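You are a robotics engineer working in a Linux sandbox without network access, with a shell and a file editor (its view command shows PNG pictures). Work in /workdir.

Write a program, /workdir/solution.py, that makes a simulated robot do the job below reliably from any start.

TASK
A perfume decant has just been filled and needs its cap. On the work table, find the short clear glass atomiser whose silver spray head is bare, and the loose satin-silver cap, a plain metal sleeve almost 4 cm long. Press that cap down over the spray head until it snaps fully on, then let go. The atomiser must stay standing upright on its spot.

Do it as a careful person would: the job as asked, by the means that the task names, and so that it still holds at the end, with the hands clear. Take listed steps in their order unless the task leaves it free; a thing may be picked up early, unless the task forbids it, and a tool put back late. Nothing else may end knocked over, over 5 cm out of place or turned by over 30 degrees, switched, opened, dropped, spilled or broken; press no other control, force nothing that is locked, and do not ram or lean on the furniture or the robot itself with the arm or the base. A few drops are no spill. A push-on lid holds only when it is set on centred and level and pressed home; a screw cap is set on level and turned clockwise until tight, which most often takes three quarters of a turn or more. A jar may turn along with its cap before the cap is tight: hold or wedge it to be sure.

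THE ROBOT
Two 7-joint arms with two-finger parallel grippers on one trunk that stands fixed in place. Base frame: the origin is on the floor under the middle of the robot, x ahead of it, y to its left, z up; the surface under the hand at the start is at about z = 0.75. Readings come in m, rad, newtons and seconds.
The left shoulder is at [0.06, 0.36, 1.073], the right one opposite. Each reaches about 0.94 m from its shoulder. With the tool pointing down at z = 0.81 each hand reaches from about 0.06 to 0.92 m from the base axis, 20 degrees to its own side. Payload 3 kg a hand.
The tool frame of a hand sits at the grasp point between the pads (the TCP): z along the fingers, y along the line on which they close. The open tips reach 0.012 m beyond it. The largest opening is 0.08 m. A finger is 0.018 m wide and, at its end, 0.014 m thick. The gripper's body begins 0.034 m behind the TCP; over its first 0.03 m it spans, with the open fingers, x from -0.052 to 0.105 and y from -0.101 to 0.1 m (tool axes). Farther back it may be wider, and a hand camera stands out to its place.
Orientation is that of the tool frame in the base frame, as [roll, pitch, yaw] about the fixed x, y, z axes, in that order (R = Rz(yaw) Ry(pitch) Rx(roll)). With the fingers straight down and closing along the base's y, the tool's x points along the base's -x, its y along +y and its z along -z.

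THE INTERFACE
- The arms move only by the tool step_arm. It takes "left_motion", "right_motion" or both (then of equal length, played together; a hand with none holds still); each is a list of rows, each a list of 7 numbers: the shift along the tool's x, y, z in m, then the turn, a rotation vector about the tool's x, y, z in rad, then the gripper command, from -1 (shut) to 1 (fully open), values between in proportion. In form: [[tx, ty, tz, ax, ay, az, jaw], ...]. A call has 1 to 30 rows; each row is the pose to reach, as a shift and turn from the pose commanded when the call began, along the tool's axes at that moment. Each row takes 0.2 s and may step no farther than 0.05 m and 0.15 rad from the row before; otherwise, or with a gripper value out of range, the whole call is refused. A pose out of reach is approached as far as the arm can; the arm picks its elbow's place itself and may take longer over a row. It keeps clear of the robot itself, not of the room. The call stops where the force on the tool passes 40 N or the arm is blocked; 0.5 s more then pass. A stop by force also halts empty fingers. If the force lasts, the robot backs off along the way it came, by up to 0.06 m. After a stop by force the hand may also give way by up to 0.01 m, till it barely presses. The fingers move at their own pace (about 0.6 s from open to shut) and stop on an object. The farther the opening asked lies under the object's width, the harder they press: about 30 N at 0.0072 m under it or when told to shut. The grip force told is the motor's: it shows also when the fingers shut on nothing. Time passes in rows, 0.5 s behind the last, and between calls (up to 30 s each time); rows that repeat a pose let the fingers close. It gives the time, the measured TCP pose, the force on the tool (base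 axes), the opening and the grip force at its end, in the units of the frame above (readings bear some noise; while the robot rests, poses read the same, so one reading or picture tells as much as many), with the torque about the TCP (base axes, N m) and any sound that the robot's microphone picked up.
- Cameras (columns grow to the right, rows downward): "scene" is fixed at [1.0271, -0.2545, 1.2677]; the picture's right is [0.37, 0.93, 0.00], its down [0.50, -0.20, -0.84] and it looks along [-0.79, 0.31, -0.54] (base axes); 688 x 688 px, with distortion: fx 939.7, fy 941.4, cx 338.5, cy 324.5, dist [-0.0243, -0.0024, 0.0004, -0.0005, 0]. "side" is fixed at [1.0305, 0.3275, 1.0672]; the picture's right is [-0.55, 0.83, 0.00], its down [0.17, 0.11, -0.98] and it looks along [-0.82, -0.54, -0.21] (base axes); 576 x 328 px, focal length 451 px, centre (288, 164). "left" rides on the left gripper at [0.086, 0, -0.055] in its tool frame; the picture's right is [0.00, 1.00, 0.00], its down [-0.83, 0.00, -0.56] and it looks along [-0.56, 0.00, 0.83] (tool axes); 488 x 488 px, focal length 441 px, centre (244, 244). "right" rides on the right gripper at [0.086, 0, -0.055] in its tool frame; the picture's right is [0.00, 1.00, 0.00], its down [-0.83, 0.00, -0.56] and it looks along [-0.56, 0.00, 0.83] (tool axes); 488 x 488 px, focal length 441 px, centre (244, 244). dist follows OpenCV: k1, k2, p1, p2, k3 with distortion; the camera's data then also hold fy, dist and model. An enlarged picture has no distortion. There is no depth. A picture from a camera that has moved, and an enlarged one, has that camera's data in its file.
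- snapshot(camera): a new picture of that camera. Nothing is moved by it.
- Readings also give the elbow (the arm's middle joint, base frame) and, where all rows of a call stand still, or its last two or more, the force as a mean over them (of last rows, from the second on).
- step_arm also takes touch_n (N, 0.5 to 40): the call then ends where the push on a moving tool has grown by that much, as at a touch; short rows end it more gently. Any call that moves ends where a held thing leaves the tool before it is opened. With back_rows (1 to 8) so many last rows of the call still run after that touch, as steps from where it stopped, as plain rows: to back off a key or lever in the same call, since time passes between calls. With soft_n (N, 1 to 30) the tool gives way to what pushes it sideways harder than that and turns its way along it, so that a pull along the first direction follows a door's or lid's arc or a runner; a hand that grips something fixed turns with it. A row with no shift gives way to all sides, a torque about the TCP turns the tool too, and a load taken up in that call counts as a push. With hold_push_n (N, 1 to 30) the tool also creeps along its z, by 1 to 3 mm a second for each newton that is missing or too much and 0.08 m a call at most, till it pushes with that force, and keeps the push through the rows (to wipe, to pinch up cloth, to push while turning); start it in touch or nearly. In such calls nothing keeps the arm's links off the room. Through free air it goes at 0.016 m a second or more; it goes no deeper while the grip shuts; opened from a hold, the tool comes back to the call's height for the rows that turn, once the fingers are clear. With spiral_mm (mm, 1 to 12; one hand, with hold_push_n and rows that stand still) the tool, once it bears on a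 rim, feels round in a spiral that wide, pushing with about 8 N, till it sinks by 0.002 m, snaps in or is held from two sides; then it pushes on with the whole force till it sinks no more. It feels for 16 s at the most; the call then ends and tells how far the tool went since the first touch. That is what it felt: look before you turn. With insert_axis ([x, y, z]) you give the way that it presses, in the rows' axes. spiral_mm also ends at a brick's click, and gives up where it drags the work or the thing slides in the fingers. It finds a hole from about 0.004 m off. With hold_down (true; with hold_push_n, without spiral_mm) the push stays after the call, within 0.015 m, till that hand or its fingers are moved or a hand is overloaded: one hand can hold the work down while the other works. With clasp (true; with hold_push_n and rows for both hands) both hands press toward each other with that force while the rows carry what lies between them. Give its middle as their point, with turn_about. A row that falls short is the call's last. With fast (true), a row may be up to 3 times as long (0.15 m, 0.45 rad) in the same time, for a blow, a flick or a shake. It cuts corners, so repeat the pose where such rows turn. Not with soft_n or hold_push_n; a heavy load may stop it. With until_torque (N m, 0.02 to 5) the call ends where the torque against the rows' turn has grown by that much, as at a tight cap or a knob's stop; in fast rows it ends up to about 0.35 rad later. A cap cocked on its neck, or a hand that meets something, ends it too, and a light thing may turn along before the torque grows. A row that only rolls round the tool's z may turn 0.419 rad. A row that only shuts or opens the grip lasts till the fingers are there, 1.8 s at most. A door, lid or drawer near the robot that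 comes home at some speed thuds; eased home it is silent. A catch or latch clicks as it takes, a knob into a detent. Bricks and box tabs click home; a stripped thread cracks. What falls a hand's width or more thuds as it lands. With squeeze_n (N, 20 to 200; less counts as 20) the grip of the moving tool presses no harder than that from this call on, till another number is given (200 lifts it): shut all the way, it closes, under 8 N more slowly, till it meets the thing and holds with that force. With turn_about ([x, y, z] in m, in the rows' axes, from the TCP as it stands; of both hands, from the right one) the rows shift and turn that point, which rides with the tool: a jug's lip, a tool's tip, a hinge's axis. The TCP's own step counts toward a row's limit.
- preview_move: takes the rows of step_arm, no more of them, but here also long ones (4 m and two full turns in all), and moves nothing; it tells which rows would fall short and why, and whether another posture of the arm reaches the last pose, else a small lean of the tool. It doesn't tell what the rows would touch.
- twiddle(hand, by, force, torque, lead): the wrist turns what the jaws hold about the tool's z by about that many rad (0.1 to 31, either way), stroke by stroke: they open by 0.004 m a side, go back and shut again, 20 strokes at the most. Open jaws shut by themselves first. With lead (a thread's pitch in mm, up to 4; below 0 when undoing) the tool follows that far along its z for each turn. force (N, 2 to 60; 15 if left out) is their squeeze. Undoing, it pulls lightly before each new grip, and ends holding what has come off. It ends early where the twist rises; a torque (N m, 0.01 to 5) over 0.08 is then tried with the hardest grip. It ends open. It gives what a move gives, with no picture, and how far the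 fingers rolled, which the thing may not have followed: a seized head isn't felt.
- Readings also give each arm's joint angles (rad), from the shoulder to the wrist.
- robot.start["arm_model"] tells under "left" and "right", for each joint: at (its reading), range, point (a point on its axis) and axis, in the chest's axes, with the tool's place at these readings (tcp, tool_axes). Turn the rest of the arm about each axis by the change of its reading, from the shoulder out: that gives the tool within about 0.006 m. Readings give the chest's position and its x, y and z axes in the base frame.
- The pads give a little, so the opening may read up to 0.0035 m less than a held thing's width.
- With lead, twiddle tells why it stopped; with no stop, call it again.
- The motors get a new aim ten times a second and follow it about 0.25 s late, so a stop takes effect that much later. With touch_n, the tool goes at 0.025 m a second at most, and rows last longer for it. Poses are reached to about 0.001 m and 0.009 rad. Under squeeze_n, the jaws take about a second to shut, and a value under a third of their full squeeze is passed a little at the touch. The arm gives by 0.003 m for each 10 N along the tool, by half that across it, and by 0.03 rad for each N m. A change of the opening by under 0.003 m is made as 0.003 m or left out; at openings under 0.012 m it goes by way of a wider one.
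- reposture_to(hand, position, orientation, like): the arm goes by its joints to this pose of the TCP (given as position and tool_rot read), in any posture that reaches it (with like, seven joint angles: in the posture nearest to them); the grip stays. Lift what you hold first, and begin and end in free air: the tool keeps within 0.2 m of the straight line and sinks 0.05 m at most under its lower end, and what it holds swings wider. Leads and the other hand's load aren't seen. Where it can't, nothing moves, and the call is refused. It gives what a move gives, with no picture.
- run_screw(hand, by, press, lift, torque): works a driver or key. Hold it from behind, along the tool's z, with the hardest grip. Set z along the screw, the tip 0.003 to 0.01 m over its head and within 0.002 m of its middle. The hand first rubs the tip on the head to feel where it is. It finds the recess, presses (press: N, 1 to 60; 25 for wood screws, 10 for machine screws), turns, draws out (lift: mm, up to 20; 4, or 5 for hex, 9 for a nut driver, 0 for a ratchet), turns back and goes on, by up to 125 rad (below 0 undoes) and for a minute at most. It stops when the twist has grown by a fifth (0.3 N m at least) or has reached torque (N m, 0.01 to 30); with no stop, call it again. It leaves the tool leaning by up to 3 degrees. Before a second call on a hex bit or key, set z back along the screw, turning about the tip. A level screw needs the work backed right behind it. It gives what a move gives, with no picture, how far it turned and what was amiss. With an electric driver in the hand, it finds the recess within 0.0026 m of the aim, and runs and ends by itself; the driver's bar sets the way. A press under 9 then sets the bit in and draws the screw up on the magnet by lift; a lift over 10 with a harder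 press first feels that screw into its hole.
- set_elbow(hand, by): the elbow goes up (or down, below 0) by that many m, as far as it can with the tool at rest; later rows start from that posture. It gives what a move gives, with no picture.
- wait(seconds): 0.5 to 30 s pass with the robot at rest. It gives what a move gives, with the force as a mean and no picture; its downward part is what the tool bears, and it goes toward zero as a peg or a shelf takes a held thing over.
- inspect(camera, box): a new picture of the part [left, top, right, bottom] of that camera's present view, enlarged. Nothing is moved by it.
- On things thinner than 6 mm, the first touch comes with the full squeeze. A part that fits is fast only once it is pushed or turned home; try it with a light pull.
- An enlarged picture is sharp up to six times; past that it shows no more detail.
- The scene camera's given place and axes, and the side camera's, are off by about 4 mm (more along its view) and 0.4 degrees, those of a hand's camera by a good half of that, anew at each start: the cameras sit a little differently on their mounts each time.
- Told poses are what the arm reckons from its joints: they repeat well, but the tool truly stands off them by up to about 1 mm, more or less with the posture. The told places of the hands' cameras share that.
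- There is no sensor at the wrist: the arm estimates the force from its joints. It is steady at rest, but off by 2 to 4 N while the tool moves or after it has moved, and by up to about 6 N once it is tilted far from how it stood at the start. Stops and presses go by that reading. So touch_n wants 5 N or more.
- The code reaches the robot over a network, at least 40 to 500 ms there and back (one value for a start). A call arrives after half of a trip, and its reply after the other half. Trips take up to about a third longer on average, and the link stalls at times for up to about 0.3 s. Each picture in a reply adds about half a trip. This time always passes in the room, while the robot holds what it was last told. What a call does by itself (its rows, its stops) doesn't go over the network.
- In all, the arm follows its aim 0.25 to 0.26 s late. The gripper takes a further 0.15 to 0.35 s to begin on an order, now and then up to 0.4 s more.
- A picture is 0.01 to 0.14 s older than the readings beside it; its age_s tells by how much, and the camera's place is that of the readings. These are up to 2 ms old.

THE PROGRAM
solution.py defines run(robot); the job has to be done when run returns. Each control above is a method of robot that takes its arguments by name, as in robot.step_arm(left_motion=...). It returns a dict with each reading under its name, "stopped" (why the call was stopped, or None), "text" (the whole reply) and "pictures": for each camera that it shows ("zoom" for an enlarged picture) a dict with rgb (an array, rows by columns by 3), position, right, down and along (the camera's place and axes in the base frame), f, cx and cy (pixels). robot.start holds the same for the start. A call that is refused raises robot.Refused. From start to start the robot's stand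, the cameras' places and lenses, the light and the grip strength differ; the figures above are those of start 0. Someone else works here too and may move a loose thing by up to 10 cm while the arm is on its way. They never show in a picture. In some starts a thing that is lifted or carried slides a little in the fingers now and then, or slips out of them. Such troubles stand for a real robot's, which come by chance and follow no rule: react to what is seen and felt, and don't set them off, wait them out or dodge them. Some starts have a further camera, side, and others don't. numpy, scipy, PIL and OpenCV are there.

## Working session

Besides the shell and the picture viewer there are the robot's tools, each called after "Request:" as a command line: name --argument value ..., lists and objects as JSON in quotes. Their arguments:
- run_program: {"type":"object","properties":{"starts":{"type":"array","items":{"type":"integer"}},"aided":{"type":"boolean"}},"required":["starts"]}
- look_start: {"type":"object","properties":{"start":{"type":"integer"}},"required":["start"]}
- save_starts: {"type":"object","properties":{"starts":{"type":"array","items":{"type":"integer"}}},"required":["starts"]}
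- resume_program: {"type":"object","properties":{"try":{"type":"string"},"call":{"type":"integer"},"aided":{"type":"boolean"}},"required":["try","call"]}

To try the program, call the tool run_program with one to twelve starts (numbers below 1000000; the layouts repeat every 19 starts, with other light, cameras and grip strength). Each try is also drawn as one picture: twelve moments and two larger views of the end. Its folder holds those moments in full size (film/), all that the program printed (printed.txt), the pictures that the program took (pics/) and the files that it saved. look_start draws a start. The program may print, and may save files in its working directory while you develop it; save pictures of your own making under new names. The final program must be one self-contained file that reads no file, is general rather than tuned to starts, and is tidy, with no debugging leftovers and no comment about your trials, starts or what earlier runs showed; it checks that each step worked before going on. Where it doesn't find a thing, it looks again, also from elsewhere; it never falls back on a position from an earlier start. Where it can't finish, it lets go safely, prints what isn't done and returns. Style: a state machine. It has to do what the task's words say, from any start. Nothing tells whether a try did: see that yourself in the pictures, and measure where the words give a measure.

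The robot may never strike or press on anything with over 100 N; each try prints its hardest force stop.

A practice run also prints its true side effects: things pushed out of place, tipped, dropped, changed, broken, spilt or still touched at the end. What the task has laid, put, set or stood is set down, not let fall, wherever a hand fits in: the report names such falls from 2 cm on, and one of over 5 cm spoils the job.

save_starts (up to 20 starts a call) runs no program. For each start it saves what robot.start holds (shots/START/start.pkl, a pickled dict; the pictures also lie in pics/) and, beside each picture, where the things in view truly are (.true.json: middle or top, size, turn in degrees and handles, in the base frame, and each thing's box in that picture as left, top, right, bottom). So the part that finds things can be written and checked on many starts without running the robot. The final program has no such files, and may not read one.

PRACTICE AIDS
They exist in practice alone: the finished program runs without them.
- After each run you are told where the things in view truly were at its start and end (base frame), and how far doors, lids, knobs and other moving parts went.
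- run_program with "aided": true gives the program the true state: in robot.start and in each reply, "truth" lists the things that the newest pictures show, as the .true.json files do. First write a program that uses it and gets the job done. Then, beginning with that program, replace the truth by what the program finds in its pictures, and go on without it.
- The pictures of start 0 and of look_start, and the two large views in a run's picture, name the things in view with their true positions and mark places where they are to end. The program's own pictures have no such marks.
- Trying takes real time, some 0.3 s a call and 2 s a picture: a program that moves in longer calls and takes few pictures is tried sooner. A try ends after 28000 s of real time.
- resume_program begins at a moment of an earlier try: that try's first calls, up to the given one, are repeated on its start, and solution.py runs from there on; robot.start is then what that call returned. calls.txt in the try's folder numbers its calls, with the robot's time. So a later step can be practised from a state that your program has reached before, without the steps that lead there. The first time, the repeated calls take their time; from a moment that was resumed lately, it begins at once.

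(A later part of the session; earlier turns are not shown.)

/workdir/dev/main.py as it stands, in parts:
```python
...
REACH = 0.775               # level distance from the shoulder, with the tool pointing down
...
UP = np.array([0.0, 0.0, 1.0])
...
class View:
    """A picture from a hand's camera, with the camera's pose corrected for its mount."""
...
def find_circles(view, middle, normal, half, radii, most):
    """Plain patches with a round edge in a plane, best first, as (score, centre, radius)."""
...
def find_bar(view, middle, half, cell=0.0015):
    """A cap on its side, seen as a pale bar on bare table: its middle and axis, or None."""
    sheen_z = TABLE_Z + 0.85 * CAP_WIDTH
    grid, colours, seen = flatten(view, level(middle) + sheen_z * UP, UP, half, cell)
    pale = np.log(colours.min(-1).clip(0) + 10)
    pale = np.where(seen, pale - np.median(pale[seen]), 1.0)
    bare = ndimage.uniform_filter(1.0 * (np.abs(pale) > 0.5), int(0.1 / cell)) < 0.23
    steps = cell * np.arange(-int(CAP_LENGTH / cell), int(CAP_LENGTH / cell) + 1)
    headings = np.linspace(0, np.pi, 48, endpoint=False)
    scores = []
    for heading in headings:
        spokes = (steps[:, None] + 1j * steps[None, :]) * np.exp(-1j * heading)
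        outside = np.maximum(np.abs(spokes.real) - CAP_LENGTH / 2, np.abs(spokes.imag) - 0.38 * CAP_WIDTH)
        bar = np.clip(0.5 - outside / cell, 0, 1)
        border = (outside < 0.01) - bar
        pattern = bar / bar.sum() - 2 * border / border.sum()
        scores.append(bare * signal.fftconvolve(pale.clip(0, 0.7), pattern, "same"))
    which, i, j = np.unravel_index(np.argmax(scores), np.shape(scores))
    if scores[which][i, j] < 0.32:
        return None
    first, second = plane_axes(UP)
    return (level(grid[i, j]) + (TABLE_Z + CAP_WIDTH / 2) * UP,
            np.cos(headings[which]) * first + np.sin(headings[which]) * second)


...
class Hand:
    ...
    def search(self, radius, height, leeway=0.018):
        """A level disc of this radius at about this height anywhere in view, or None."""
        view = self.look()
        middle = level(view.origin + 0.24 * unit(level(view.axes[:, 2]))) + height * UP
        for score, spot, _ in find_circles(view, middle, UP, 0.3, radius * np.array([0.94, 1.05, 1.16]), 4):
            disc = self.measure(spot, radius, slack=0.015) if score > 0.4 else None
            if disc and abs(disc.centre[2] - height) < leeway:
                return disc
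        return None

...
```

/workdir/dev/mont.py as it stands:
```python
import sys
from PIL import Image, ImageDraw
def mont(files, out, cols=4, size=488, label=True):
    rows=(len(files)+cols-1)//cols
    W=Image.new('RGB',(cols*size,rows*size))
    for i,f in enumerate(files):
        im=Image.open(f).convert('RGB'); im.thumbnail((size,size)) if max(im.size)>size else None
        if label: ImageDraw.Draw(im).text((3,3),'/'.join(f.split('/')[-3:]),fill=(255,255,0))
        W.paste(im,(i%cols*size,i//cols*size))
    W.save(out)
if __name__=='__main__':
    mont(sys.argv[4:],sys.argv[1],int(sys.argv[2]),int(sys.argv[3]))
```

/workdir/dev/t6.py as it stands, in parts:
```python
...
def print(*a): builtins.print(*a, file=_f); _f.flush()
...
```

View /workdir/dev/fp.png

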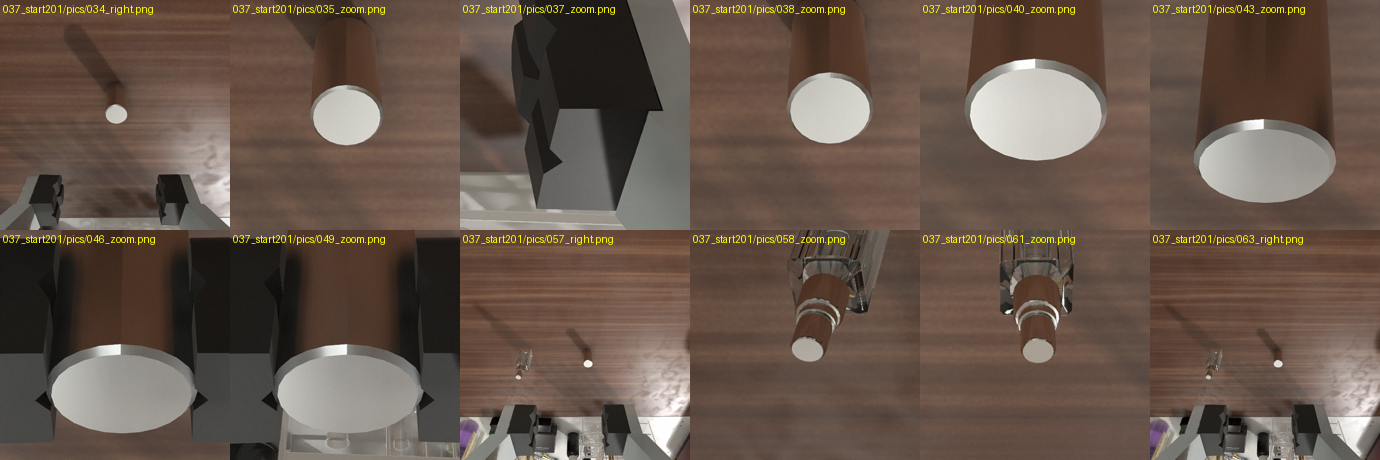

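Request:
run_program --starts '[310,311,312,313,314,315,316,317,318,319]'

```text
start 310: the program ran to its end; ended at 87 s after 70 calls; force stops 0; side effects: none; picture: runs/038_start310/film.png
truly, at the start (base frame, m): spray pump middle [0.52, -0.09, 0.787], turned 90.0 degrees; short silver-capped atomiser button middle [0.52, -0.09, 0.817], slid to -0.0 (shut 0.0, open 0.003); long satin overcap middle [0.52, 0.05, 0.768], turned 90.0 degrees; test tube middle [0.752, 0.142, 0.832], turned 90.0 degrees; test tube middle [0.753, 0.167, 0.832], turned 90.0 degrees; test tube middle [0.75, 0.117, 0.832], turned 90.0 degrees; short silver-capped perfume atomiser middle [0.52, -0.09, 0.777], turned 90.0 degrees; test tube middle [0.748, 0.092, 0.832], turned 90.0 degrees; test tube middle [0.746, 0.067, 0.832], turned 90.0 degrees; square sample cap middle [0.781, 0.14, 0.842], turned 86.0 degrees; toner cap middle [0.751, -0.264, 0.918], turned 178.0 degrees; square sample cap middle [0.782, 0.165, 0.838], turned 98.0 degrees; wide sample cap middle [0.777, 0.09, 0.82], turned 90.0 degrees; test tube rack middle [0.763, 0.104, 0.786], turned 86.0 degrees; red-capped sample vial middle [0.782, 0.165, 0.796], turned 98.0 degrees; toner bottle middle [0.751, -0.264, 0.835], turned 178.0 degrees
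truly, at the end (base frame, m): spray pump middle [0.519, -0.09, 0.787], turned 90.0 degrees; long satin overcap middle [0.519, -0.09, 0.816], turned 90.0 degrees; short silver-capped atomiser button middle [0.519, -0.09, 0.817], slid to -0.0 (shut 0.0, open 0.003); short silver-capped perfume atomiser middle [0.519, -0.09, 0.777], turned 90.0 degrees; toner cap middle [0.751, -0.264, 0.918], turned 178.0 degrees; flacon cap middle [0.733, -0.071, 0.764], turned 84.0 degrees; flacon cap middle [0.729, -0.179, 0.764], turned 93.0 degrees; test tube middle [0.746, 0.067, 0.832], turned 90.0 degrees; toner bottle middle [0.751, -0.264, 0.835], turned 178.0 degrees; test tube middle [0.748, 0.092, 0.832], turned 90.0 degrees; dropper cap middle [0.796, -0.001, 0.806], turned 125.0 degrees; large storage basket middle [0.626, 0.482, 0.83], turned 89.0 degrees; sample cap middle [0.783, -0.239, 0.815], turned 90.0 degrees; test tube middle [0.75, 0.117, 0.832], turned 90.0 degrees; black perfume flacon middle [0.786, -0.077, 0.764], turned 84.0 degrees; wide sample cap middle [0.777, 0.09, 0.82], turned 90.0 degrees
truly, parts that move: short silver-capped atomiser button slides from 0 (shut) to 3 (open) mm: -0 at the start, -0 to -0 on the way, -0 at the end
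The cap is snapped on and the atomiser stands upright.

start 311: the program ran to its end; ended at 81 s after 80 calls; force stops 0; side effects: none; picture: runs/038_start311/film.png
truly, at the start (base frame, m): spray pump middle [0.57, -0.09, 0.787], turned 90.0 degrees; test tube middle [0.803, 0.167, 0.832], turned 90.0 degrees; test tube middle [0.802, 0.142, 0.832], turned 90.0 degrees; square sample cap middle [0.832, 0.165, 0.838], turned 98.0 degrees; test tube middle [0.8, 0.117, 0.832], turned 90.0 degrees; square sample cap middle [0.831, 0.14, 0.842], turned 86.0 degrees; test tube middle [0.798, 0.092, 0.832], turned 90.0 degrees; test tube middle [0.796, 0.067, 0.832], turned 90.0 degrees; slim glass vial middle [0.83, 0.346, 0.819], turned 88.0 degrees; short silver-capped atomiser button middle [0.57, -0.09, 0.817], slid to -0.0 (shut 0.0, open 0.003); red-capped sample vial middle [0.832, 0.165, 0.796], turned 98.0 degrees; toner cap middle [0.801, -0.264, 0.918], turned 178.0 degrees; yellow-capped sample vial middle [0.831, 0.14, 0.798], turned 86.0 degrees; slim glass vial middle [0.831, 0.365, 0.819], turned 88.0 degrees; wide sample cap middle [0.827, 0.09, 0.82], turned 90.0 degrees; long satin overcap middle [0.57, 0.05, 0.768], turned 90.0 degrees
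truly, at the end (base frame, m): spray pump middle [0.57, -0.089, 0.787], turned 90.0 degrees; long satin overcap middle [0.57, -0.089, 0.816], turned 90.0 degrees; short silver-capped atomiser button middle [0.57, -0.089, 0.817], slid to -0.0 (shut 0.0, open 0.003); short silver-capped perfume atomiser middle [0.57, -0.089, 0.777], turned 90.0 degrees; toner cap middle [0.801, -0.264, 0.918], turned 178.0 degrees; flacon cap middle [0.783, -0.071, 0.764], turned 84.0 degrees; flacon cap middle [0.779, -0.179, 0.764], turned 93.0 degrees; test tube middle [0.796, 0.067, 0.832], turned 90.0 degrees; test tube middle [0.798, 0.092, 0.832], turned 90.0 degrees; toner bottle middle [0.801, -0.264, 0.835], turned 178.0 degrees; dropper cap middle [0.847, 0.0, 0.806], turned 125.0 degrees; test tube middle [0.8, 0.117, 0.832], turned 90.0 degrees; sample cap middle [0.833, -0.239, 0.815], turned 90.0 degrees; black perfume flacon middle [0.836, -0.077, 0.764], turned 84.0 degrees; wide sample cap middle [0.827, 0.09, 0.82], turned 90.0 degrees; green perfume flacon middle [0.831, -0.176, 0.764], turned 93.0 degrees
truly, parts that move: short silver-capped atomiser button slides from 0 (shut) to 3 (open) mm: -0 at the start, -0 to -0 on the way, -0 at the end
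The cap is snapped on and the atomiser stands upright.

start 312: the program ran to its end; ended at 338 s after 305 calls; force stops 0; side effects: decant work overcap tipped; picture: runs/038_start312/film.png
truly, at the start (base frame, m): spray pump middle [0.62, -0.09, 0.787], turned 90.0 degrees; long satin overcap middle [0.62, 0.05, 0.768], turned 90.0 degrees; toner cap middle [0.851, -0.264, 0.918], turned 178.0 degrees; short silver-capped atomiser button middle [0.62, -0.09, 0.817], slid to -0.0 (shut 0.0, open 0.003); short silver-capped perfume atomiser middle [0.62, -0.09, 0.777], turned 90.0 degrees; test tube middle [0.853, 0.167, 0.832], turned 90.0 degrees; test tube middle [0.852, 0.142, 0.832], turned 90.0 degrees; test tube middle [0.85, 0.117, 0.832], turned 90.0 degrees; lettered box lid middle [0.722, -0.504, 0.778], turned 91.0 degrees; test tube middle [0.848, 0.092, 0.832], turned 90.0 degrees; test tube middle [0.846, 0.067, 0.832], turned 90.0 degrees; toner bottle middle [0.851, -0.264, 0.835], turned 178.0 degrees; white wiping cloth middle [0.725, 0.42, 0.754], its own corners [[0.788, 0.363, 0.754], [0.771, 0.492, 0.754], [0.662, 0.477, 0.754], [0.68, 0.348, 0.755]], 100% lying open; flat gift box middle [0.722, -0.504, 0.77], turned 91.0 degrees; large storage basket middle [0.726, 0.482, 0.83], turned 89.0 degrees; wide sample cap middle [0.877, 0.09, 0.82], turned 90.0 degrees
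truly, at the end (base frame, m): spray pump middle [0.62, -0.09, 0.787], turned 90.0 degrees; lettered box lid middle [0.722, -0.504, 0.778], turned 91.0 degrees; flat gift box middle [0.722, -0.504, 0.77], turned 91.0 degrees
truly, parts that move: short silver-capped atomiser button slides from 0 (shut) to 3 (open) mm: -0 at the start, -0 to -0 on the way, -0 at the end
Not done: the cap is not known to be snapped on, as the cap can't be found.

start 313: the program ran to its end; ended at 84 s after 70 calls; force stops 0; side effects: none; picture: runs/038_start313/film.png
truly, at the start (base frame, m): spray pump middle [0.62, -0.04, 0.787], turned 90.0 degrees; short silver-capped atomiser button middle [0.62, -0.04, 0.817], slid to -0.0 (shut 0.0, open 0.003); short silver-capped perfume atomiser middle [0.62, -0.04, 0.777], turned 90.0 degrees; long satin overcap middle [0.62, 0.1, 0.768], turned 90.0 degrees; test tube middle [0.852, 0.192, 0.832], turned 90.0 degrees; test tube middle [0.853, 0.217, 0.832], turned 90.0 degrees; test tube middle [0.85, 0.167, 0.832], turned 90.0 degrees; toner cap middle [0.851, -0.214, 0.918], turned 178.0 degrees; test tube middle [0.848, 0.142, 0.832], turned 90.0 degrees; test tube middle [0.846, 0.117, 0.832], turned 90.0 degrees; square sample cap middle [0.881, 0.19, 0.842], turned 86.0 degrees; square sample cap middle [0.882, 0.215, 0.838], turned 98.0 degrees; wide sample cap middle [0.877, 0.14, 0.82], turned 90.0 degrees; toner bottle middle [0.851, -0.214, 0.835], turned 178.0 degrees; flacon cap middle [0.829, -0.129, 0.764], turned 93.0 degrees; test tube rack middle [0.863, 0.154, 0.786], turned 86.0 degrees
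truly, at the end (base frame, m): spray pump middle [0.621, -0.04, 0.787], turned 90.0 degrees; long satin overcap middle [0.621, -0.04, 0.816], turned 90.0 degrees; short silver-capped atomiser button middle [0.621, -0.04, 0.817], slid to -0.0 (shut 0.0, open 0.003); short silver-capped perfume atomiser middle [0.621, -0.04, 0.777], turned 90.0 degrees; toner cap middle [0.851, -0.214, 0.918], turned 178.0 degrees; flacon cap middle [0.833, -0.021, 0.764], turned 84.0 degrees; flacon cap middle [0.829, -0.129, 0.764], turned 93.0 degrees; test tube middle [0.846, 0.117, 0.832], turned 90.0 degrees; test tube middle [0.848, 0.142, 0.832], turned 90.0 degrees; toner bottle middle [0.851, -0.214, 0.835], turned 178.0 degrees; dropper cap middle [0.896, 0.05, 0.806], turned 125.0 degrees; test tube middle [0.85, 0.167, 0.832], turned 90.0 degrees; sample cap middle [0.883, -0.189, 0.815], turned 90.0 degrees; black perfume flacon middle [0.886, -0.027, 0.764], turned 84.0 degrees; dropper bottle middle [0.896, 0.05, 0.785], turned 125.0 degrees; green perfume flacon middle [0.881, -0.126, 0.764], turned 93.0 degrees
truly, parts that move: short silver-capped atomiser button slides from 0 (shut) to 3 (open) mm: -0 at the start, -0 to -0 on the way, -0 at the end
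The cap is snapped on and the atomiser stands upright.

start 314: the program ran to its end; ended at 98 s after 80 calls; force stops 0; side effects: none; picture: runs/038_start314/film.png
truly, at the start (base frame, m): spray pump middle [0.52, -0.09, 0.787], turned 90.0 degrees; short silver-capped atomiser button middle [0.52, -0.09, 0.817], slid to -0.0 (shut 0.0, open 0.003); short silver-capped perfume atomiser middle [0.52, -0.09, 0.777], turned 90.0 degrees; toner cap middle [0.751, -0.264, 0.918], turned 178.0 degrees; long satin overcap middle [0.52, 0.05, 0.768], turned 90.0 degrees; test tube middle [0.753, 0.167, 0.832], turned 90.0 degrees; test tube middle [0.752, 0.142, 0.832], turned 90.0 degrees; test tube middle [0.75, 0.117, 0.832], turned 90.0 degrees; toner bottle middle [0.751, -0.264, 0.835], turned 178.0 degrees; test tube middle [0.748, 0.092, 0.832], turned 90.0 degrees; test tube middle [0.746, 0.067, 0.832], turned 90.0 degrees; lettered box lid middle [0.622, -0.504, 0.778], turned 91.0 degrees; flacon cap middle [0.729, -0.179, 0.764], turned 93.0 degrees; wide sample cap middle [0.777, 0.09, 0.82], turned 90.0 degrees; sample cap middle [0.783, -0.239, 0.815], turned 90.0 degrees; sample cap middle [0.792, -0.261, 0.814], turned 90.0 degrees
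truly, at the end (base frame, m): spray pump middle [0.52, -0.09, 0.787], turned 90.0 degrees; long satin overcap middle [0.52, -0.09, 0.816], turned 105.0 degrees; short silver-capped atomiser button middle [0.52, -0.09, 0.817], slid to -0.0 (shut 0.0, open 0.003); short silver-capped perfume atomiser middle [0.52, -0.09, 0.777], turned 90.0 degrees; toner cap middle [0.751, -0.264, 0.918], turned 178.0 degrees; flacon cap middle [0.733, -0.071, 0.764], turned 84.0 degrees; flacon cap middle [0.729, -0.179, 0.764], turned 93.0 degrees; test tube middle [0.746, 0.067, 0.832], turned 90.0 degrees; test tube middle [0.748, 0.092, 0.832], turned 90.0 degrees; toner bottle middle [0.751, -0.264, 0.835], turned 178.0 degrees; dropper cap middle [0.796, -0.001, 0.806], turned 125.0 degrees; large storage basket middle [0.626, 0.482, 0.83], turned 89.0 degrees; test tube middle [0.75, 0.117, 0.832], turned 90.0 degrees; sample cap middle [0.783, -0.239, 0.815], turned 90.0 degrees; black perfume flacon middle [0.786, -0.077, 0.764], turned 84.0 degrees; wide sample cap middle [0.777, 0.09, 0.82], turned 90.0 degrees
truly, parts that move: short silver-capped atomiser button slides from 0 (shut) to 3 (open) mm: -0 at the start, -0 to -0 on the way, -0 at the end
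The cap is snapped on and the atomiser stands upright.

start 315: the program ran to its end; ended at 463 s after 313 calls; force stops 0; side effects: none; picture: runs/038_start315/film.png
truly, at the start (base frame, m): spray pump middle [0.57, -0.09, 0.787], turned 90.0 degrees; toner cap middle [0.801, -0.264, 0.918], turned 178.0 degrees; short silver-capped atomiser button middle [0.57, -0.09, 0.817], slid to -0.0 (shut 0.0, open 0.003); test tube middle [0.803, 0.167, 0.832], turned 90.0 degrees; test tube middle [0.802, 0.142, 0.832], turned 90.0 degrees; test tube middle [0.8, 0.117, 0.832], turned 90.0 degrees; square sample cap middle [0.831, 0.14, 0.842], turned 86.0 degrees; test tube middle [0.798, 0.092, 0.832], turned 90.0 degrees; short silver-capped perfume atomiser middle [0.57, -0.09, 0.777], turned 90.0 degrees; toner bottle middle [0.801, -0.264, 0.835], turned 178.0 degrees; square sample cap middle [0.832, 0.165, 0.838], turned 98.0 degrees; test tube middle [0.796, 0.067, 0.832], turned 90.0 degrees; wide sample cap middle [0.827, 0.09, 0.82], turned 90.0 degrees; sample cap middle [0.833, -0.239, 0.815], turned 90.0 degrees; flacon cap middle [0.779, -0.179, 0.764], turned 93.0 degrees; yellow-capped sample vial middle [0.831, 0.14, 0.798], turned 86.0 degrees
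truly, at the end (base frame, m): spray pump middle [0.569, -0.09, 0.787], turned 90.0 degrees; long satin overcap middle [0.569, -0.09, 0.816], turned 163.0 degrees; short silver-capped atomiser button middle [0.569, -0.09, 0.817], slid to -0.0 (shut 0.0, open 0.003); short silver-capped perfume atomiser middle [0.569, -0.09, 0.777], turned 90.0 degrees; toner cap middle [0.801, -0.264, 0.918], turned 178.0 degrees; flacon cap middle [0.783, -0.071, 0.764], turned 84.0 degrees; flacon cap middle [0.779, -0.179, 0.764], turned 93.0 degrees; test tube middle [0.796, 0.067, 0.832], turned 90.0 degrees; test tube middle [0.798, 0.092, 0.832], turned 90.0 degrees; toner bottle middle [0.801, -0.264, 0.835], turned 178.0 degrees; dropper cap middle [0.846, -0.001, 0.806], turned 125.0 degrees; sample cap middle [0.833, -0.239, 0.815], turned 90.0 degrees; test tube middle [0.8, 0.117, 0.832], turned 90.0 degrees; black perfume flacon middle [0.836, -0.077, 0.764], turned 84.0 degrees; wide sample cap middle [0.827, 0.09, 0.82], turned 90.0 degrees; green perfume flacon middle [0.831, -0.176, 0.764], turned 93.0 degrees
truly, parts that move: short silver-capped atomiser button slides from 0 (shut) to 3 (open) mm: -0 at the start, -0 to -0 on the way, -0 at the end
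The cap is snapped on and the atomiser stands upright.

start 316: the program ran to its end; ended at 112 s after 100 calls; force stops 0; side effects: none; picture: runs/038_start316/film.png
truly, at the start (base frame, m): spray pump middle [0.52, -0.09, 0.787], turned 90.0 degrees; test tube middle [0.753, 0.167, 0.832], turned 90.0 degrees; test tube middle [0.752, 0.142, 0.832], turned 90.0 degrees; test tube middle [0.75, 0.117, 0.832], turned 90.0 degrees; square sample cap middle [0.782, 0.165, 0.838], turned 98.0 degrees; square sample cap middle [0.781, 0.14, 0.842], turned 86.0 degrees; test tube middle [0.748, 0.092, 0.832], turned 90.0 degrees; short silver-capped atomiser button middle [0.52, -0.09, 0.817], slid to -0.0 (shut 0.0, open 0.003); test tube middle [0.746, 0.067, 0.832], turned 90.0 degrees; long satin overcap middle [0.52, 0.05, 0.768], turned 90.0 degrees; red-capped sample vial middle [0.782, 0.165, 0.796], turned 98.0 degrees; yellow-capped sample vial middle [0.781, 0.14, 0.798], turned 86.0 degrees; slim glass vial middle [0.78, 0.346, 0.819], turned 88.0 degrees; test tube rack middle [0.763, 0.104, 0.786], turned 86.0 degrees; slim glass vial middle [0.781, 0.365, 0.819], turned 88.0 degrees; short silver-capped perfume atomiser middle [0.52, -0.09, 0.777], turned 90.0 degrees
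truly, at the end (base frame, m): spray pump middle [0.52, -0.09, 0.787], turned 90.0 degrees; long satin overcap middle [0.52, -0.09, 0.816], turned 90.0 degrees; short silver-capped atomiser button middle [0.52, -0.09, 0.817], slid to -0.0 (shut 0.0, open 0.003); short silver-capped perfume atomiser middle [0.52, -0.09, 0.777], turned 90.0 degrees; toner cap middle [0.751, -0.264, 0.918], turned 178.0 degrees; flacon cap middle [0.733, -0.071, 0.764], turned 84.0 degrees; flacon cap middle [0.729, -0.179, 0.764], turned 93.0 degrees; test tube middle [0.746, 0.067, 0.832], turned 90.0 degrees; spray pump middle [0.772, -0.176, 0.765], turned 93.0 degrees; test tube middle [0.748, 0.092, 0.832], turned 90.0 degrees; toner bottle middle [0.751, -0.264, 0.835], turned 178.0 degrees; dropper cap middle [0.797, 0.0, 0.806], turned 125.0 degrees; large storage basket middle [0.626, 0.482, 0.83], turned 89.0 degrees; test tube middle [0.75, 0.117, 0.832], turned 90.0 degrees; sample cap middle [0.783, -0.239, 0.815], turned 90.0 degrees; black perfume flacon middle [0.786, -0.077, 0.764], turned 84.0 degrees
truly, parts that move: short silver-capped atomiser button slides from 0 (shut) to 3 (open) mm: -0 at the start, -0 to -0 on the way, -0 at the end
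The cap is snapped on and the atomiser stands upright.

start 317: the program ran to its end; ended at 99 s after 76 calls; force stops 0; side effects: none; picture: runs/038_start317/film.png
truly, at the start (base frame, m): spray pump middle [0.57, -0.09, 0.787], turned 90.0 degrees; short silver-capped atomiser button middle [0.57, -0.09, 0.817], slid to -0.0 (shut 0.0, open 0.003); short silver-capped perfume atomiser middle [0.57, -0.09, 0.777], turned 90.0 degrees; toner cap middle [0.801, -0.264, 0.918], turned 178.0 degrees; long satin overcap middle [0.57, 0.05, 0.768], turned 90.0 degrees; test tube middle [0.802, 0.142, 0.832], turned 90.0 degrees; test tube middle [0.803, 0.167, 0.832], turned 90.0 degrees; test tube middle [0.8, 0.117, 0.832], turned 90.0 degrees; test tube middle [0.798, 0.092, 0.832], turned 90.0 degrees; test tube middle [0.796, 0.067, 0.832], turned 90.0 degrees; square sample cap middle [0.832, 0.165, 0.838], turned 98.0 degrees; toner bottle middle [0.801, -0.264, 0.835], turned 178.0 degrees; wide sample cap middle [0.827, 0.09, 0.82], turned 90.0 degrees; test tube rack middle [0.813, 0.104, 0.786], turned 86.0 degrees; flacon cap middle [0.779, -0.179, 0.764], turned 93.0 degrees; sample cap middle [0.833, -0.239, 0.815], turned 90.0 degrees
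truly, at the end (base frame, m): spray pump middle [0.571, -0.09, 0.787], turned 90.0 degrees; long satin overcap middle [0.571, -0.09, 0.816], turned 90.0 degrees; short silver-capped atomiser button middle [0.571, -0.09, 0.817], slid to -0.0 (shut 0.0, open 0.003); short silver-capped perfume atomiser middle [0.571, -0.09, 0.777], turned 90.0 degrees; toner cap middle [0.801, -0.264, 0.918], turned 178.0 degrees; flacon cap middle [0.783, -0.071, 0.764], turned 84.0 degrees; flacon cap middle [0.779, -0.179, 0.764], turned 93.0 degrees; test tube middle [0.796, 0.067, 0.832], turned 90.0 degrees; test tube middle [0.798, 0.092, 0.832], turned 90.0 degrees; toner bottle middle [0.801, -0.264, 0.835], turned 178.0 degrees; dropper cap middle [0.846, -0.001, 0.806], turned 125.0 degrees; sample cap middle [0.833, -0.239, 0.815], turned 90.0 degrees; test tube middle [0.8, 0.117, 0.832], turned 90.0 degrees; black perfume flacon middle [0.836, -0.077, 0.764], turned 84.0 degrees; wide sample cap middle [0.827, 0.09, 0.82], turned 90.0 degrees; green perfume flacon middle [0.831, -0.176, 0.764], turned 93.0 degrees
truly, parts that move: short silver-capped atomiser button slides from 0 (shut) to 3 (open) mm: -0 at the start, -0 to -0 on the way, -0 at the end
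The cap is snapped on and the atomiser stands upright.

start 318: the program ran to its end; ended at 94 s after 83 calls; force stops 0; side effects: none; picture: runs/038_start318/film.png
truly, at the start (base frame, m): spray pump middle [0.57, -0.09, 0.787], turned 90.0 degrees; toner cap middle [0.801, -0.264, 0.918], turned 178.0 degrees; test tube middle [0.803, 0.167, 0.832], turned 90.0 degrees; toner bottle middle [0.801, -0.264, 0.835], turned 178.0 degrees; test tube middle [0.802, 0.142, 0.832], turned 90.0 degrees; square sample cap middle [0.832, 0.165, 0.838], turned 98.0 degrees; test tube middle [0.8, 0.117, 0.832], turned 90.0 degrees; square sample cap middle [0.831, 0.14, 0.842], turned 86.0 degrees; test tube middle [0.798, 0.092, 0.832], turned 90.0 degrees; sample cap middle [0.833, -0.239, 0.815], turned 90.0 degrees; slim glass vial middle [0.83, 0.346, 0.819], turned 88.0 degrees; short silver-capped atomiser button middle [0.57, -0.09, 0.817], slid to -0.0 (shut 0.0, open 0.003); red-capped sample vial middle [0.832, 0.165, 0.796], turned 98.0 degrees; test tube middle [0.796, 0.067, 0.832], turned 90.0 degrees; slim glass vial middle [0.831, 0.365, 0.819], turned 88.0 degrees; yellow-capped sample vial middle [0.831, 0.14, 0.798], turned 86.0 degrees
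truly, at the end (base frame, m): spray pump middle [0.57, -0.091, 0.787], turned 90.0 degrees; long satin overcap middle [0.57, -0.091, 0.816], turned 90.0 degrees; short silver-capped perfume atomiser middle [0.57, -0.091, 0.777], turned 90.0 degrees; toner cap middle [0.801, -0.264, 0.918], turned 178.0 degrees; flacon cap middle [0.783, -0.071, 0.764], turned 84.0 degrees; flacon cap middle [0.779, -0.179, 0.764], turned 93.0 degrees; test tube middle [0.796, 0.067, 0.832], turned 90.0 degrees; test tube middle [0.798, 0.092, 0.832], turned 90.0 degrees; toner bottle middle [0.801, -0.264, 0.835], turned 178.0 degrees; dropper cap middle [0.847, 0.0, 0.806], turned 125.0 degrees; sample cap middle [0.833, -0.239, 0.815], turned 90.0 degrees; test tube middle [0.8, 0.117, 0.832], turned 90.0 degrees; black perfume flacon middle [0.836, -0.077, 0.764], turned 84.0 degrees; wide sample cap middle [0.827, 0.09, 0.82], turned 90.0 degrees; green perfume flacon middle [0.831, -0.176, 0.764], turned 93.0 degrees; dropper bottle middle [0.847, 0.0, 0.785], turned 125.0 degrees
truly, parts that move: short silver-capped atomiser button slides from 0 (shut) to 3 (open) mm: -0 at the start, -0 to -0 on the way, -0 at the end
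The cap is snapped on and the atomiser stands upright.

start 319: the program ran to its end; ended at 79 s after 69 calls; force stops 0; side effects: none; picture: runs/038_start319/film.png
truly, at the start (base frame, m): spray pump middle [0.57, -0.09, 0.787], turned 90.0 degrees; short silver-capped atomiser button middle [0.57, -0.09, 0.817], slid to -0.0 (shut 0.0, open 0.003); toner cap middle [0.801, -0.264, 0.918], turned 178.0 degrees; long satin overcap middle [0.57, 0.05, 0.768], turned 90.0 degrees; short silver-capped perfume atomiser middle [0.57, -0.09, 0.777], turned 90.0 degrees; toner bottle middle [0.801, -0.264, 0.835], turned 178.0 degrees; test tube middle [0.803, 0.167, 0.832], turned 90.0 degrees; test tube middle [0.802, 0.142, 0.832], turned 90.0 degrees; test tube middle [0.8, 0.117, 0.832], turned 90.0 degrees; test tube middle [0.798, 0.092, 0.832], turned 90.0 degrees; lettered box lid middle [0.672, -0.504, 0.778], turned 91.0 degrees; test tube middle [0.796, 0.067, 0.832], turned 90.0 degrees; square sample cap middle [0.831, 0.14, 0.842], turned 86.0 degrees; sample cap middle [0.833, -0.239, 0.815], turned 90.0 degrees; flacon cap middle [0.779, -0.179, 0.764], turned 93.0 degrees; flat gift box middle [0.672, -0.504, 0.77], turned 91.0 degrees
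truly, at the end (base frame, m): spray pump middle [0.57, -0.09, 0.787], turned 90.0 degrees; long satin overcap middle [0.57, -0.09, 0.816], turned 90.0 degrees; short silver-capped atomiser button middle [0.57, -0.09, 0.817], slid to -0.0 (shut 0.0, open 0.003); short silver-capped perfume atomiser middle [0.57, -0.09, 0.777], turned 90.0 degrees; toner cap middle [0.801, -0.264, 0.918], turned 178.0 degrees; flacon cap middle [0.783, -0.071, 0.764], turned 84.0 degrees; flacon cap middle [0.779, -0.179, 0.764], turned 93.0 degrees; test tube middle [0.796, 0.067, 0.832], turned 90.0 degrees; toner bottle middle [0.801, -0.264, 0.835], turned 178.0 degrees; test tube middle [0.798, 0.092, 0.832], turned 90.0 degrees; dropper cap middle [0.847, 0.0, 0.806], turned 125.0 degrees; sample cap middle [0.833, -0.239, 0.815], turned 90.0 degrees; test tube middle [0.8, 0.117, 0.832], turned 90.0 degrees; black perfume flacon middle [0.836, -0.077, 0.764], turned 84.0 degrees; wide sample cap middle [0.827, 0.09, 0.82], turned 90.0 degrees; green perfume flacon middle [0.831, -0.176, 0.764], turned 93.0 degrees
truly, parts that move: short silver-capped atomiser button slides from 0 (shut) to 3 (open) mm: -0 at the start, -0 to -0 on the way, -0 at the end
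The cap is snapped on and the atomiser stands upright.
```

```bash
cd /workdir && for d in runs/038_start*; do echo -n "${d##*start}: snapshots=$(grep -c snapshot $d/calls.txt) elbow=$(grep -c set_elbow $d/calls.txt); "; done; echo; cmp solution.py runs/037_start200/solution.py && echo same file
```

```text
310: snapshots=3 elbow=0; 311: snapshots=3 elbow=0; 312: snapshots=49 elbow=7; 313: snapshots=3 elbow=0; 314: snapshots=3 elbow=0; 315: snapshots=42 elbow=8; 316: snapshots=3 elbow=0; 317: snapshots=3 elbow=0; 318: snapshots=3 elbow=0; 319: snapshots=3 elbow=0; 
same file
```

```bash
cd /workdir && d=runs/038_start312; grep -n set_elbow $d/calls.txt | tr '\n' ';'; echo; ls $d/film | tr '\n' ' '; echo; ls $d/pics/*.png | grep -v zoom | xargs -n1 basename | tr '\n' ' '
```

```text
86:86 94.4 s set_elbow;100:100 128.4 s set_elbow;149:149 172.2 s set_elbow;160:160 199.0 s set_elbow;210:210 243.1 s set_elbow;220:220 267.5 s set_elbow;227:227 280.9 s set_elbow;
00_0s.png 01_20s.png 02_42s.png 03_59s.png 04_85s.png 05_108s.png 06_136s.png 07_163s.png 08_205s.png 09_242s.png 10_302s.png 11_338s.png 
000_left.png 000_right.png 000_scene.png 000_side.png 005_right.png 010_right.png 034_right.png 056_right.png 062_right.png 065_right.png 070_right.png 074_right.png 079_right.png 082_right.png 087_right.png 094_left.png 124_left.png 130_left.png 136_left.png 142_left.png 149_left.png 156_left.png 159_left.png 163_left.png 167_left.png 191_left.png 197_left.png 203_left.png 207_left.png 215_left.png 221_left.png 226_left.png 231_left.png 234_left.png 265_left.png 270_left.png 276_left.png 281_left.png 289_left.png 293_left.png 298_left.png 303_left.png 304_left.png 310_left.png 311_left.png 318_left.png 319_left.png 326_left.png 327_left.png 332_left.png 333_left.png 338_left.png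 339_left.png 
```

View /workdir/runs/038_start312/film.png

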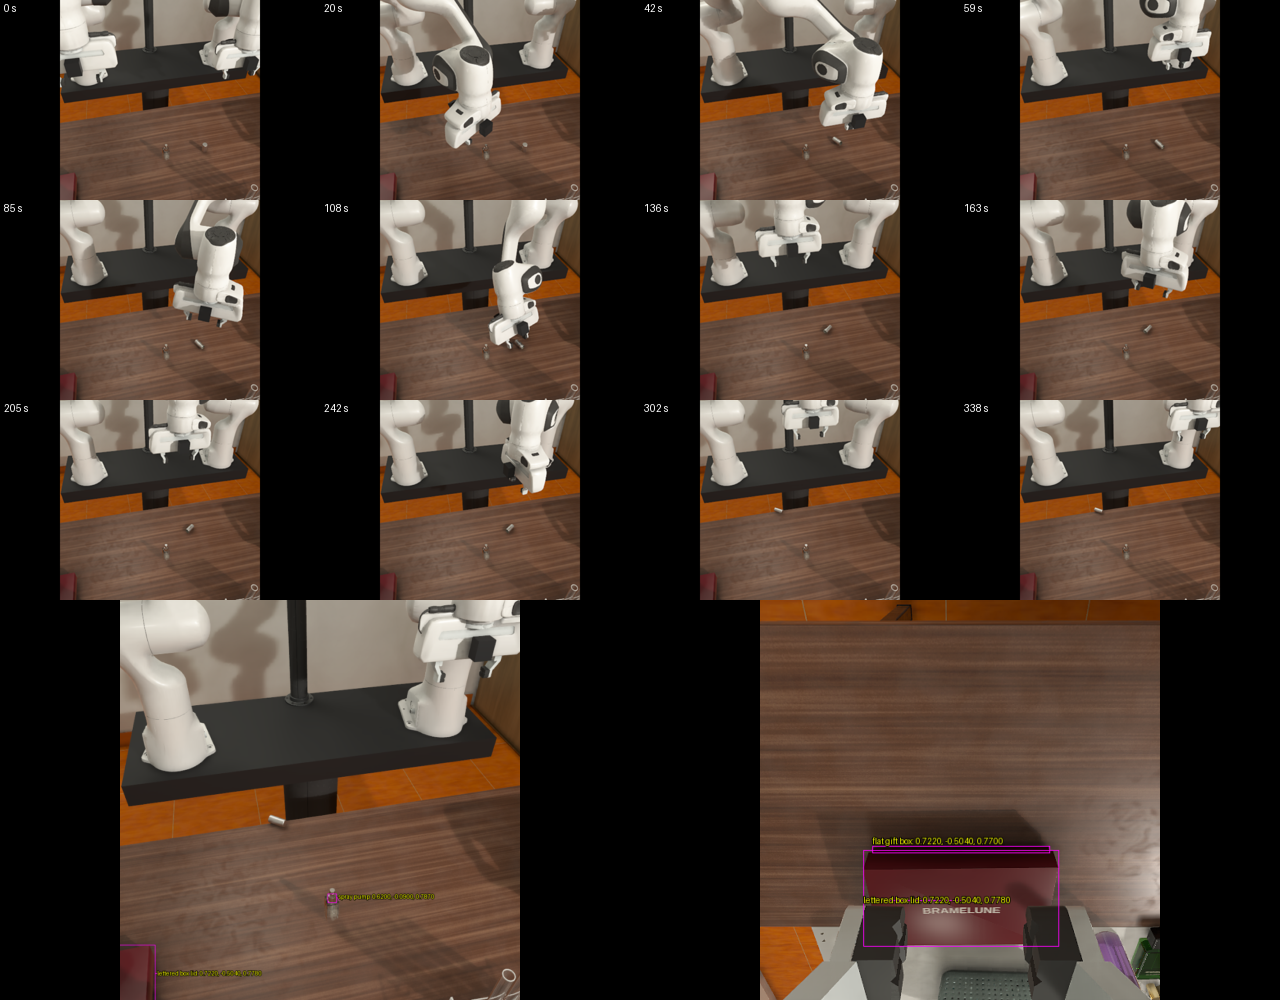

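```bash
cd /workdir && d=runs/038_start312/pics; ls runs/038_start315/film | tr '\n' ' '; python3 dev/mont.py dev/fp.png 5 280 $d/303_left.png $d/310_left.png $d/326_left.png $d/332_left.png $d/338_left.png $(ls runs/038_start315/film/*.png | sed -n '3p;4p;6p;8p;10p')
```

```text
00_0s.png 01_22s.png 02_45s.png 03_68s.png 04_93s.png 05_122s.png 06_156s.png 07_192s.png 08_243s.png 09_301s.png 10_379s.png 11_463s.png 
```

View /workdir/dev/fp.png

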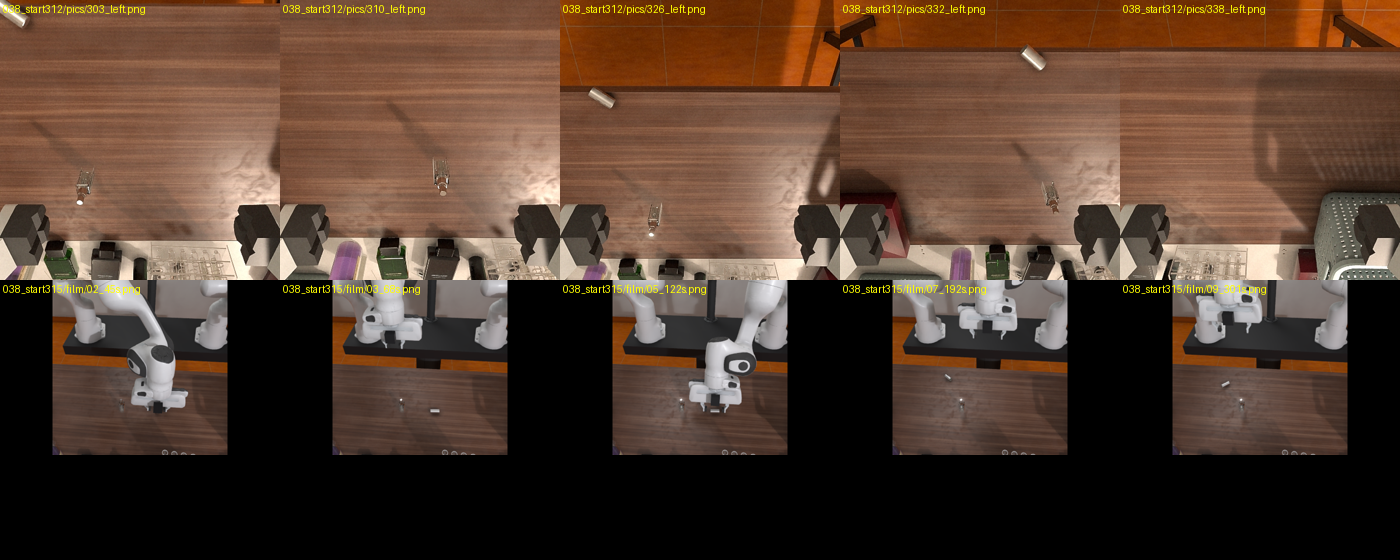

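```bash
cd /workdir && python3 - <<'EOF'
p='dev/main.py'; s=open(p).read()
def rep(a,b,n=1):
    global s
    assert s.count(a)==n,(s.count(a),a)
    s=s.replace(a,b)
rep('''    bare = ndimage.uniform_filter(1.0 * (np.abs(pale) > 0.5), int(0.1 / cell)) < 0.23
''','''    # Only what lies beside and behind a spot counts, not the floor before the table's near edge.
    wide, deep, back = (int(metres / cell) for metres in (0.12, 0.06, 0.02))
    bare = ndimage.uniform_filter(1.0 * (np.abs(pale) > 0.5), (wide, deep), origin=(0, -back)) < 0.23
''')
rep('''        for score, spot, _ in find_circles(view, middle, UP, 0.3, radius * np.array([0.94, 1.05, 1.16]), 4):
''','''        radii = radius * np.array([0.94, 1.05, 1.16])
        for score, spot, _ in find_circles(view, middle, UP, 0.3, radii, 4):
''')
open(p,'w').write(s)
EOF
cat > dev/bartest.py <<'EOF'
import sys,glob,json,pickle,numpy as np
sys.path.insert(0,'dev'); import main as M, main_v7 as O
from PIL import Image
from multiprocessing import Pool
def load(f):
    j=json.load(open(f[:-4]+'.json')); j['rgb']=np.array(Image.open(f).convert('RGB')); return j
def one(f):
    v=M.View(load(f),np.zeros(6))
    if v.origin[2]<1.03: return None
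    b=np.array([0.57,-0.08,0.822]); return f,O.find_bar(v,b,0.36),M.find_bar(v,b,0.36)
if __name__=='__main__':
    fs=[f for f in sorted(glob.glob('runs/03[1-8]*/pics/*_left.png')+glob.glob('runs/03[1-8]*/pics/*_right.png')) if '032_start41' not in f and '/000_' not in f]
    fs=[f for i,f in enumerate(fs) if i%2==0 or '038_start312' in f]
    with Pool(8) as p: R=[r for r in p.map(one,fs) if r]
    print(len(R),'old',sum(r[1] is not None for r in R),'new',sum(r[2] is not None for r in R))
    for f,a,b in R:
        if (a is None)!=(b is None) or (a is not None and np.linalg.norm(a[0]-b[0])>0.003):
            print(f[5:], a and a[0][:2].round(3), b and b[0][:2].round(3))
EOF
timeout 560 python3 dev/bartest.py 2>&1 | tail -25; ls shots | head -3
```

```text
032_start46/pics/061_right.png [0.735 0.05 ] [0.728 0.046]
034_start50/pics/096_right.png [0.662 0.065] None
035_start52/pics/364_left.png None [ 0.446 -0.002]
035_start55/pics/184_left.png None [ 0.855 -0.215]
036_start48/pics/148_left.png None [ 0.914 -0.179]
036_start48/pics/252_left.png None [ 0.914 -0.181]
036_start50/pics/164_left.png None [ 0.914 -0.185]
036_start50/pics/196_left.png None [ 0.917 -0.184]
036_start50/pics/261_left.png None [ 0.914 -0.185]
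036_start50/pics/435_left.png None [ 0.914 -0.185]
036_start50/pics/468_left.png None [ 0.914 -0.185]
036_start50/pics/614_left.png None [ 0.914 -0.185]
036_start50/pics/636_left.png [ 0.402 -0.179] None
036_start50/pics/647_left.png None [ 0.914 -0.182]
036_start50/pics/699_left.png None [ 0.914 -0.184]
036_start50/pics/730_left.png None [ 0.914 -0.185]
036_start54/pics/149_left.png [ 0.438 -0.215] [ 0.434 -0.22 ]
038_start312/pics/156_left.png None [ 0.455 -0.436]
038_start312/pics/289_left.png None [ 0.374 -0.145]
038_start312/pics/293_left.png None [ 0.377 -0.148]
038_start312/pics/326_left.png None [ 0.374 -0.145]
038_start312/pics/327_left.png None [ 0.374 -0.145]
038_start312/pics/332_left.png None [ 0.377 -0.148]
038_start312/pics/333_left.png None [ 0.377 -0.148]
038_start316/pics/012_right.png None [ 0.914 -0.178]
0
1
10
```

```bash
cd /workdir && python3 - <<'EOF'
p='dev/main.py'; s=open(p).read()
def rep(a,b,n=1):
    global s
    assert s.count(a)==n,(s.count(a),a)
    s=s.replace(a,b)
rep('''    pale = np.log(colours.min(-1).clip(0) + 10)
    pale = np.where(seen, pale - np.median(pale[seen]), 1.0)
    # Only what lies beside and behind a spot counts, not the floor before the table's near edge.
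    wide, deep, back = (int(metres / cell) for metres in (0.12, 0.06, 0.02))
    bare = ndimage.uniform_filter(1.0 * (np.abs(pale) > 0.5), (wide, deep), origin=(0, -back)) < 0.23
''','''    pale, light = (np.log(channel.clip(0) + 10) for channel in (colours.min(-1), colours.max(-1)))
    pale = np.where(seen, pale - np.median(pale[seen]), 1.0)
    # Other things are paler or darker than the table; the floor beyond its edge is only more vivid.
    things = (pale > 0.5) | ((pale < -0.5) & (light < np.median(light[seen]) - 0.25))
    bare = ndimage.uniform_filter(1.0 * things, int(0.1 / cell)) < 0.23
''')
open(p,'w').write(s)
EOF
timeout 570 python3 dev/bartest.py 2>&1 | tail -22
```

```text
371 old 122 new 139
031_start40/pics/006_right.png None [ 0.92  -0.188]
031_start40/pics/121_right.png [ 0.923 -0.187] [ 0.918 -0.188]
032_start44/pics/005_right.png None [ 0.918 -0.182]
032_start44/pics/154_right.png None [ 0.915 -0.182]
034_start48/pics/006_right.png None [ 0.912 -0.182]
034_start48/pics/233_right.png None [ 0.915 -0.181]
036_start48/pics/012_right.png None [ 0.915 -0.181]
036_start48/pics/148_left.png None [ 0.914 -0.179]
036_start48/pics/252_left.png None [ 0.914 -0.181]
036_start50/pics/164_left.png None [ 0.917 -0.185]
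036_start50/pics/699_left.png None [ 0.915 -0.184]
038_start312/pics/289_left.png None [ 0.374 -0.145]
038_start312/pics/293_left.png None [ 0.377 -0.148]
038_start312/pics/326_left.png None [ 0.374 -0.145]
038_start312/pics/327_left.png None [ 0.374 -0.145]
038_start312/pics/332_left.png None [ 0.377 -0.148]
038_start312/pics/333_left.png None [ 0.377 -0.148]
038_start316/pics/012_right.png None [ 0.912 -0.178]
```

```bash
cd /workdir && python3 - <<'EOF'
p='dev/main.py'; s=open(p).read()
def rep(a,b,n=1):
    global s
    assert s.count(a)==n,(s.count(a),a)
    s=s.replace(a,b)
rep('''    bare = ndimage.uniform_filter(1.0 * things, int(0.1 / cell)) < 0.23
''','''    bare = (ndimage.uniform_filter(1.0 * things, int(0.1 / cell)) < 0.23) & (grid[..., 0] < REACH)
''')
rep('''seen as a pale bar on bare table: its middle and axis, or None."""''','''seen as a pale bar on bare table in reach: its middle and axis, or None."""''')
open(p,'w').write(s)
EOF
cat > dev/t16.py <<'EOF'

_run3 = run
def run(robot):
    st = dict(robot.start)
    old = _pk.load(open('/workdir/shots/0/start.pkl', 'rb'))
    st['arm_model'] = old['arm_model']; st.setdefault('chest position', old['chest position'])
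    st.update({k: v for k, v in robot.wait(seconds=0.5).items() if k != 'pictures'})
    st['pictures'] = {s: robot.snapshot(camera=s)['pictures'][s] for s in ('left', 'right')}
    class R:
        start = st
        def __getattr__(s, n): return getattr(robot, n)
    _run3(R())
EOF
cat dev/main.py dev/wrap.py dev/t16.py > solution.py; sed -n 226,231p runs/038_start312/calls.txt; timeout 560 python3 dev/bartest.py 2>&1 | tail -14
```

```text
226 280.1 s step_arm
227 280.9 s set_elbow
228 284.5 s step_arm
229 285.4 s step_arm
230 286.4 s step_arm
231 286.4 s snapshot
371 old 122 new 121
031_start40/pics/121_right.png [ 0.923 -0.187] None
032_start46/pics/070_right.png [ 0.914 -0.037] None
034_start50/pics/010_right.png [ 0.923 -0.185] None
036_start48/pics/186_left.png [ 0.915 -0.181] None
036_start50/pics/010_right.png [ 0.921 -0.185] None
037_start200/pics/010_right.png [ 0.911 -0.178] None
038_start312/pics/289_left.png None [ 0.374 -0.145]
038_start312/pics/293_left.png None [ 0.377 -0.148]
038_start312/pics/326_left.png None [ 0.374 -0.145]
038_start312/pics/327_left.png None [ 0.374 -0.145]
038_start312/pics/332_left.png None [ 0.377 -0.148]
038_start312/pics/333_left.png None [ 0.377 -0.148]
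038_start314/pics/006_right.png [ 0.92  -0.187] None
```

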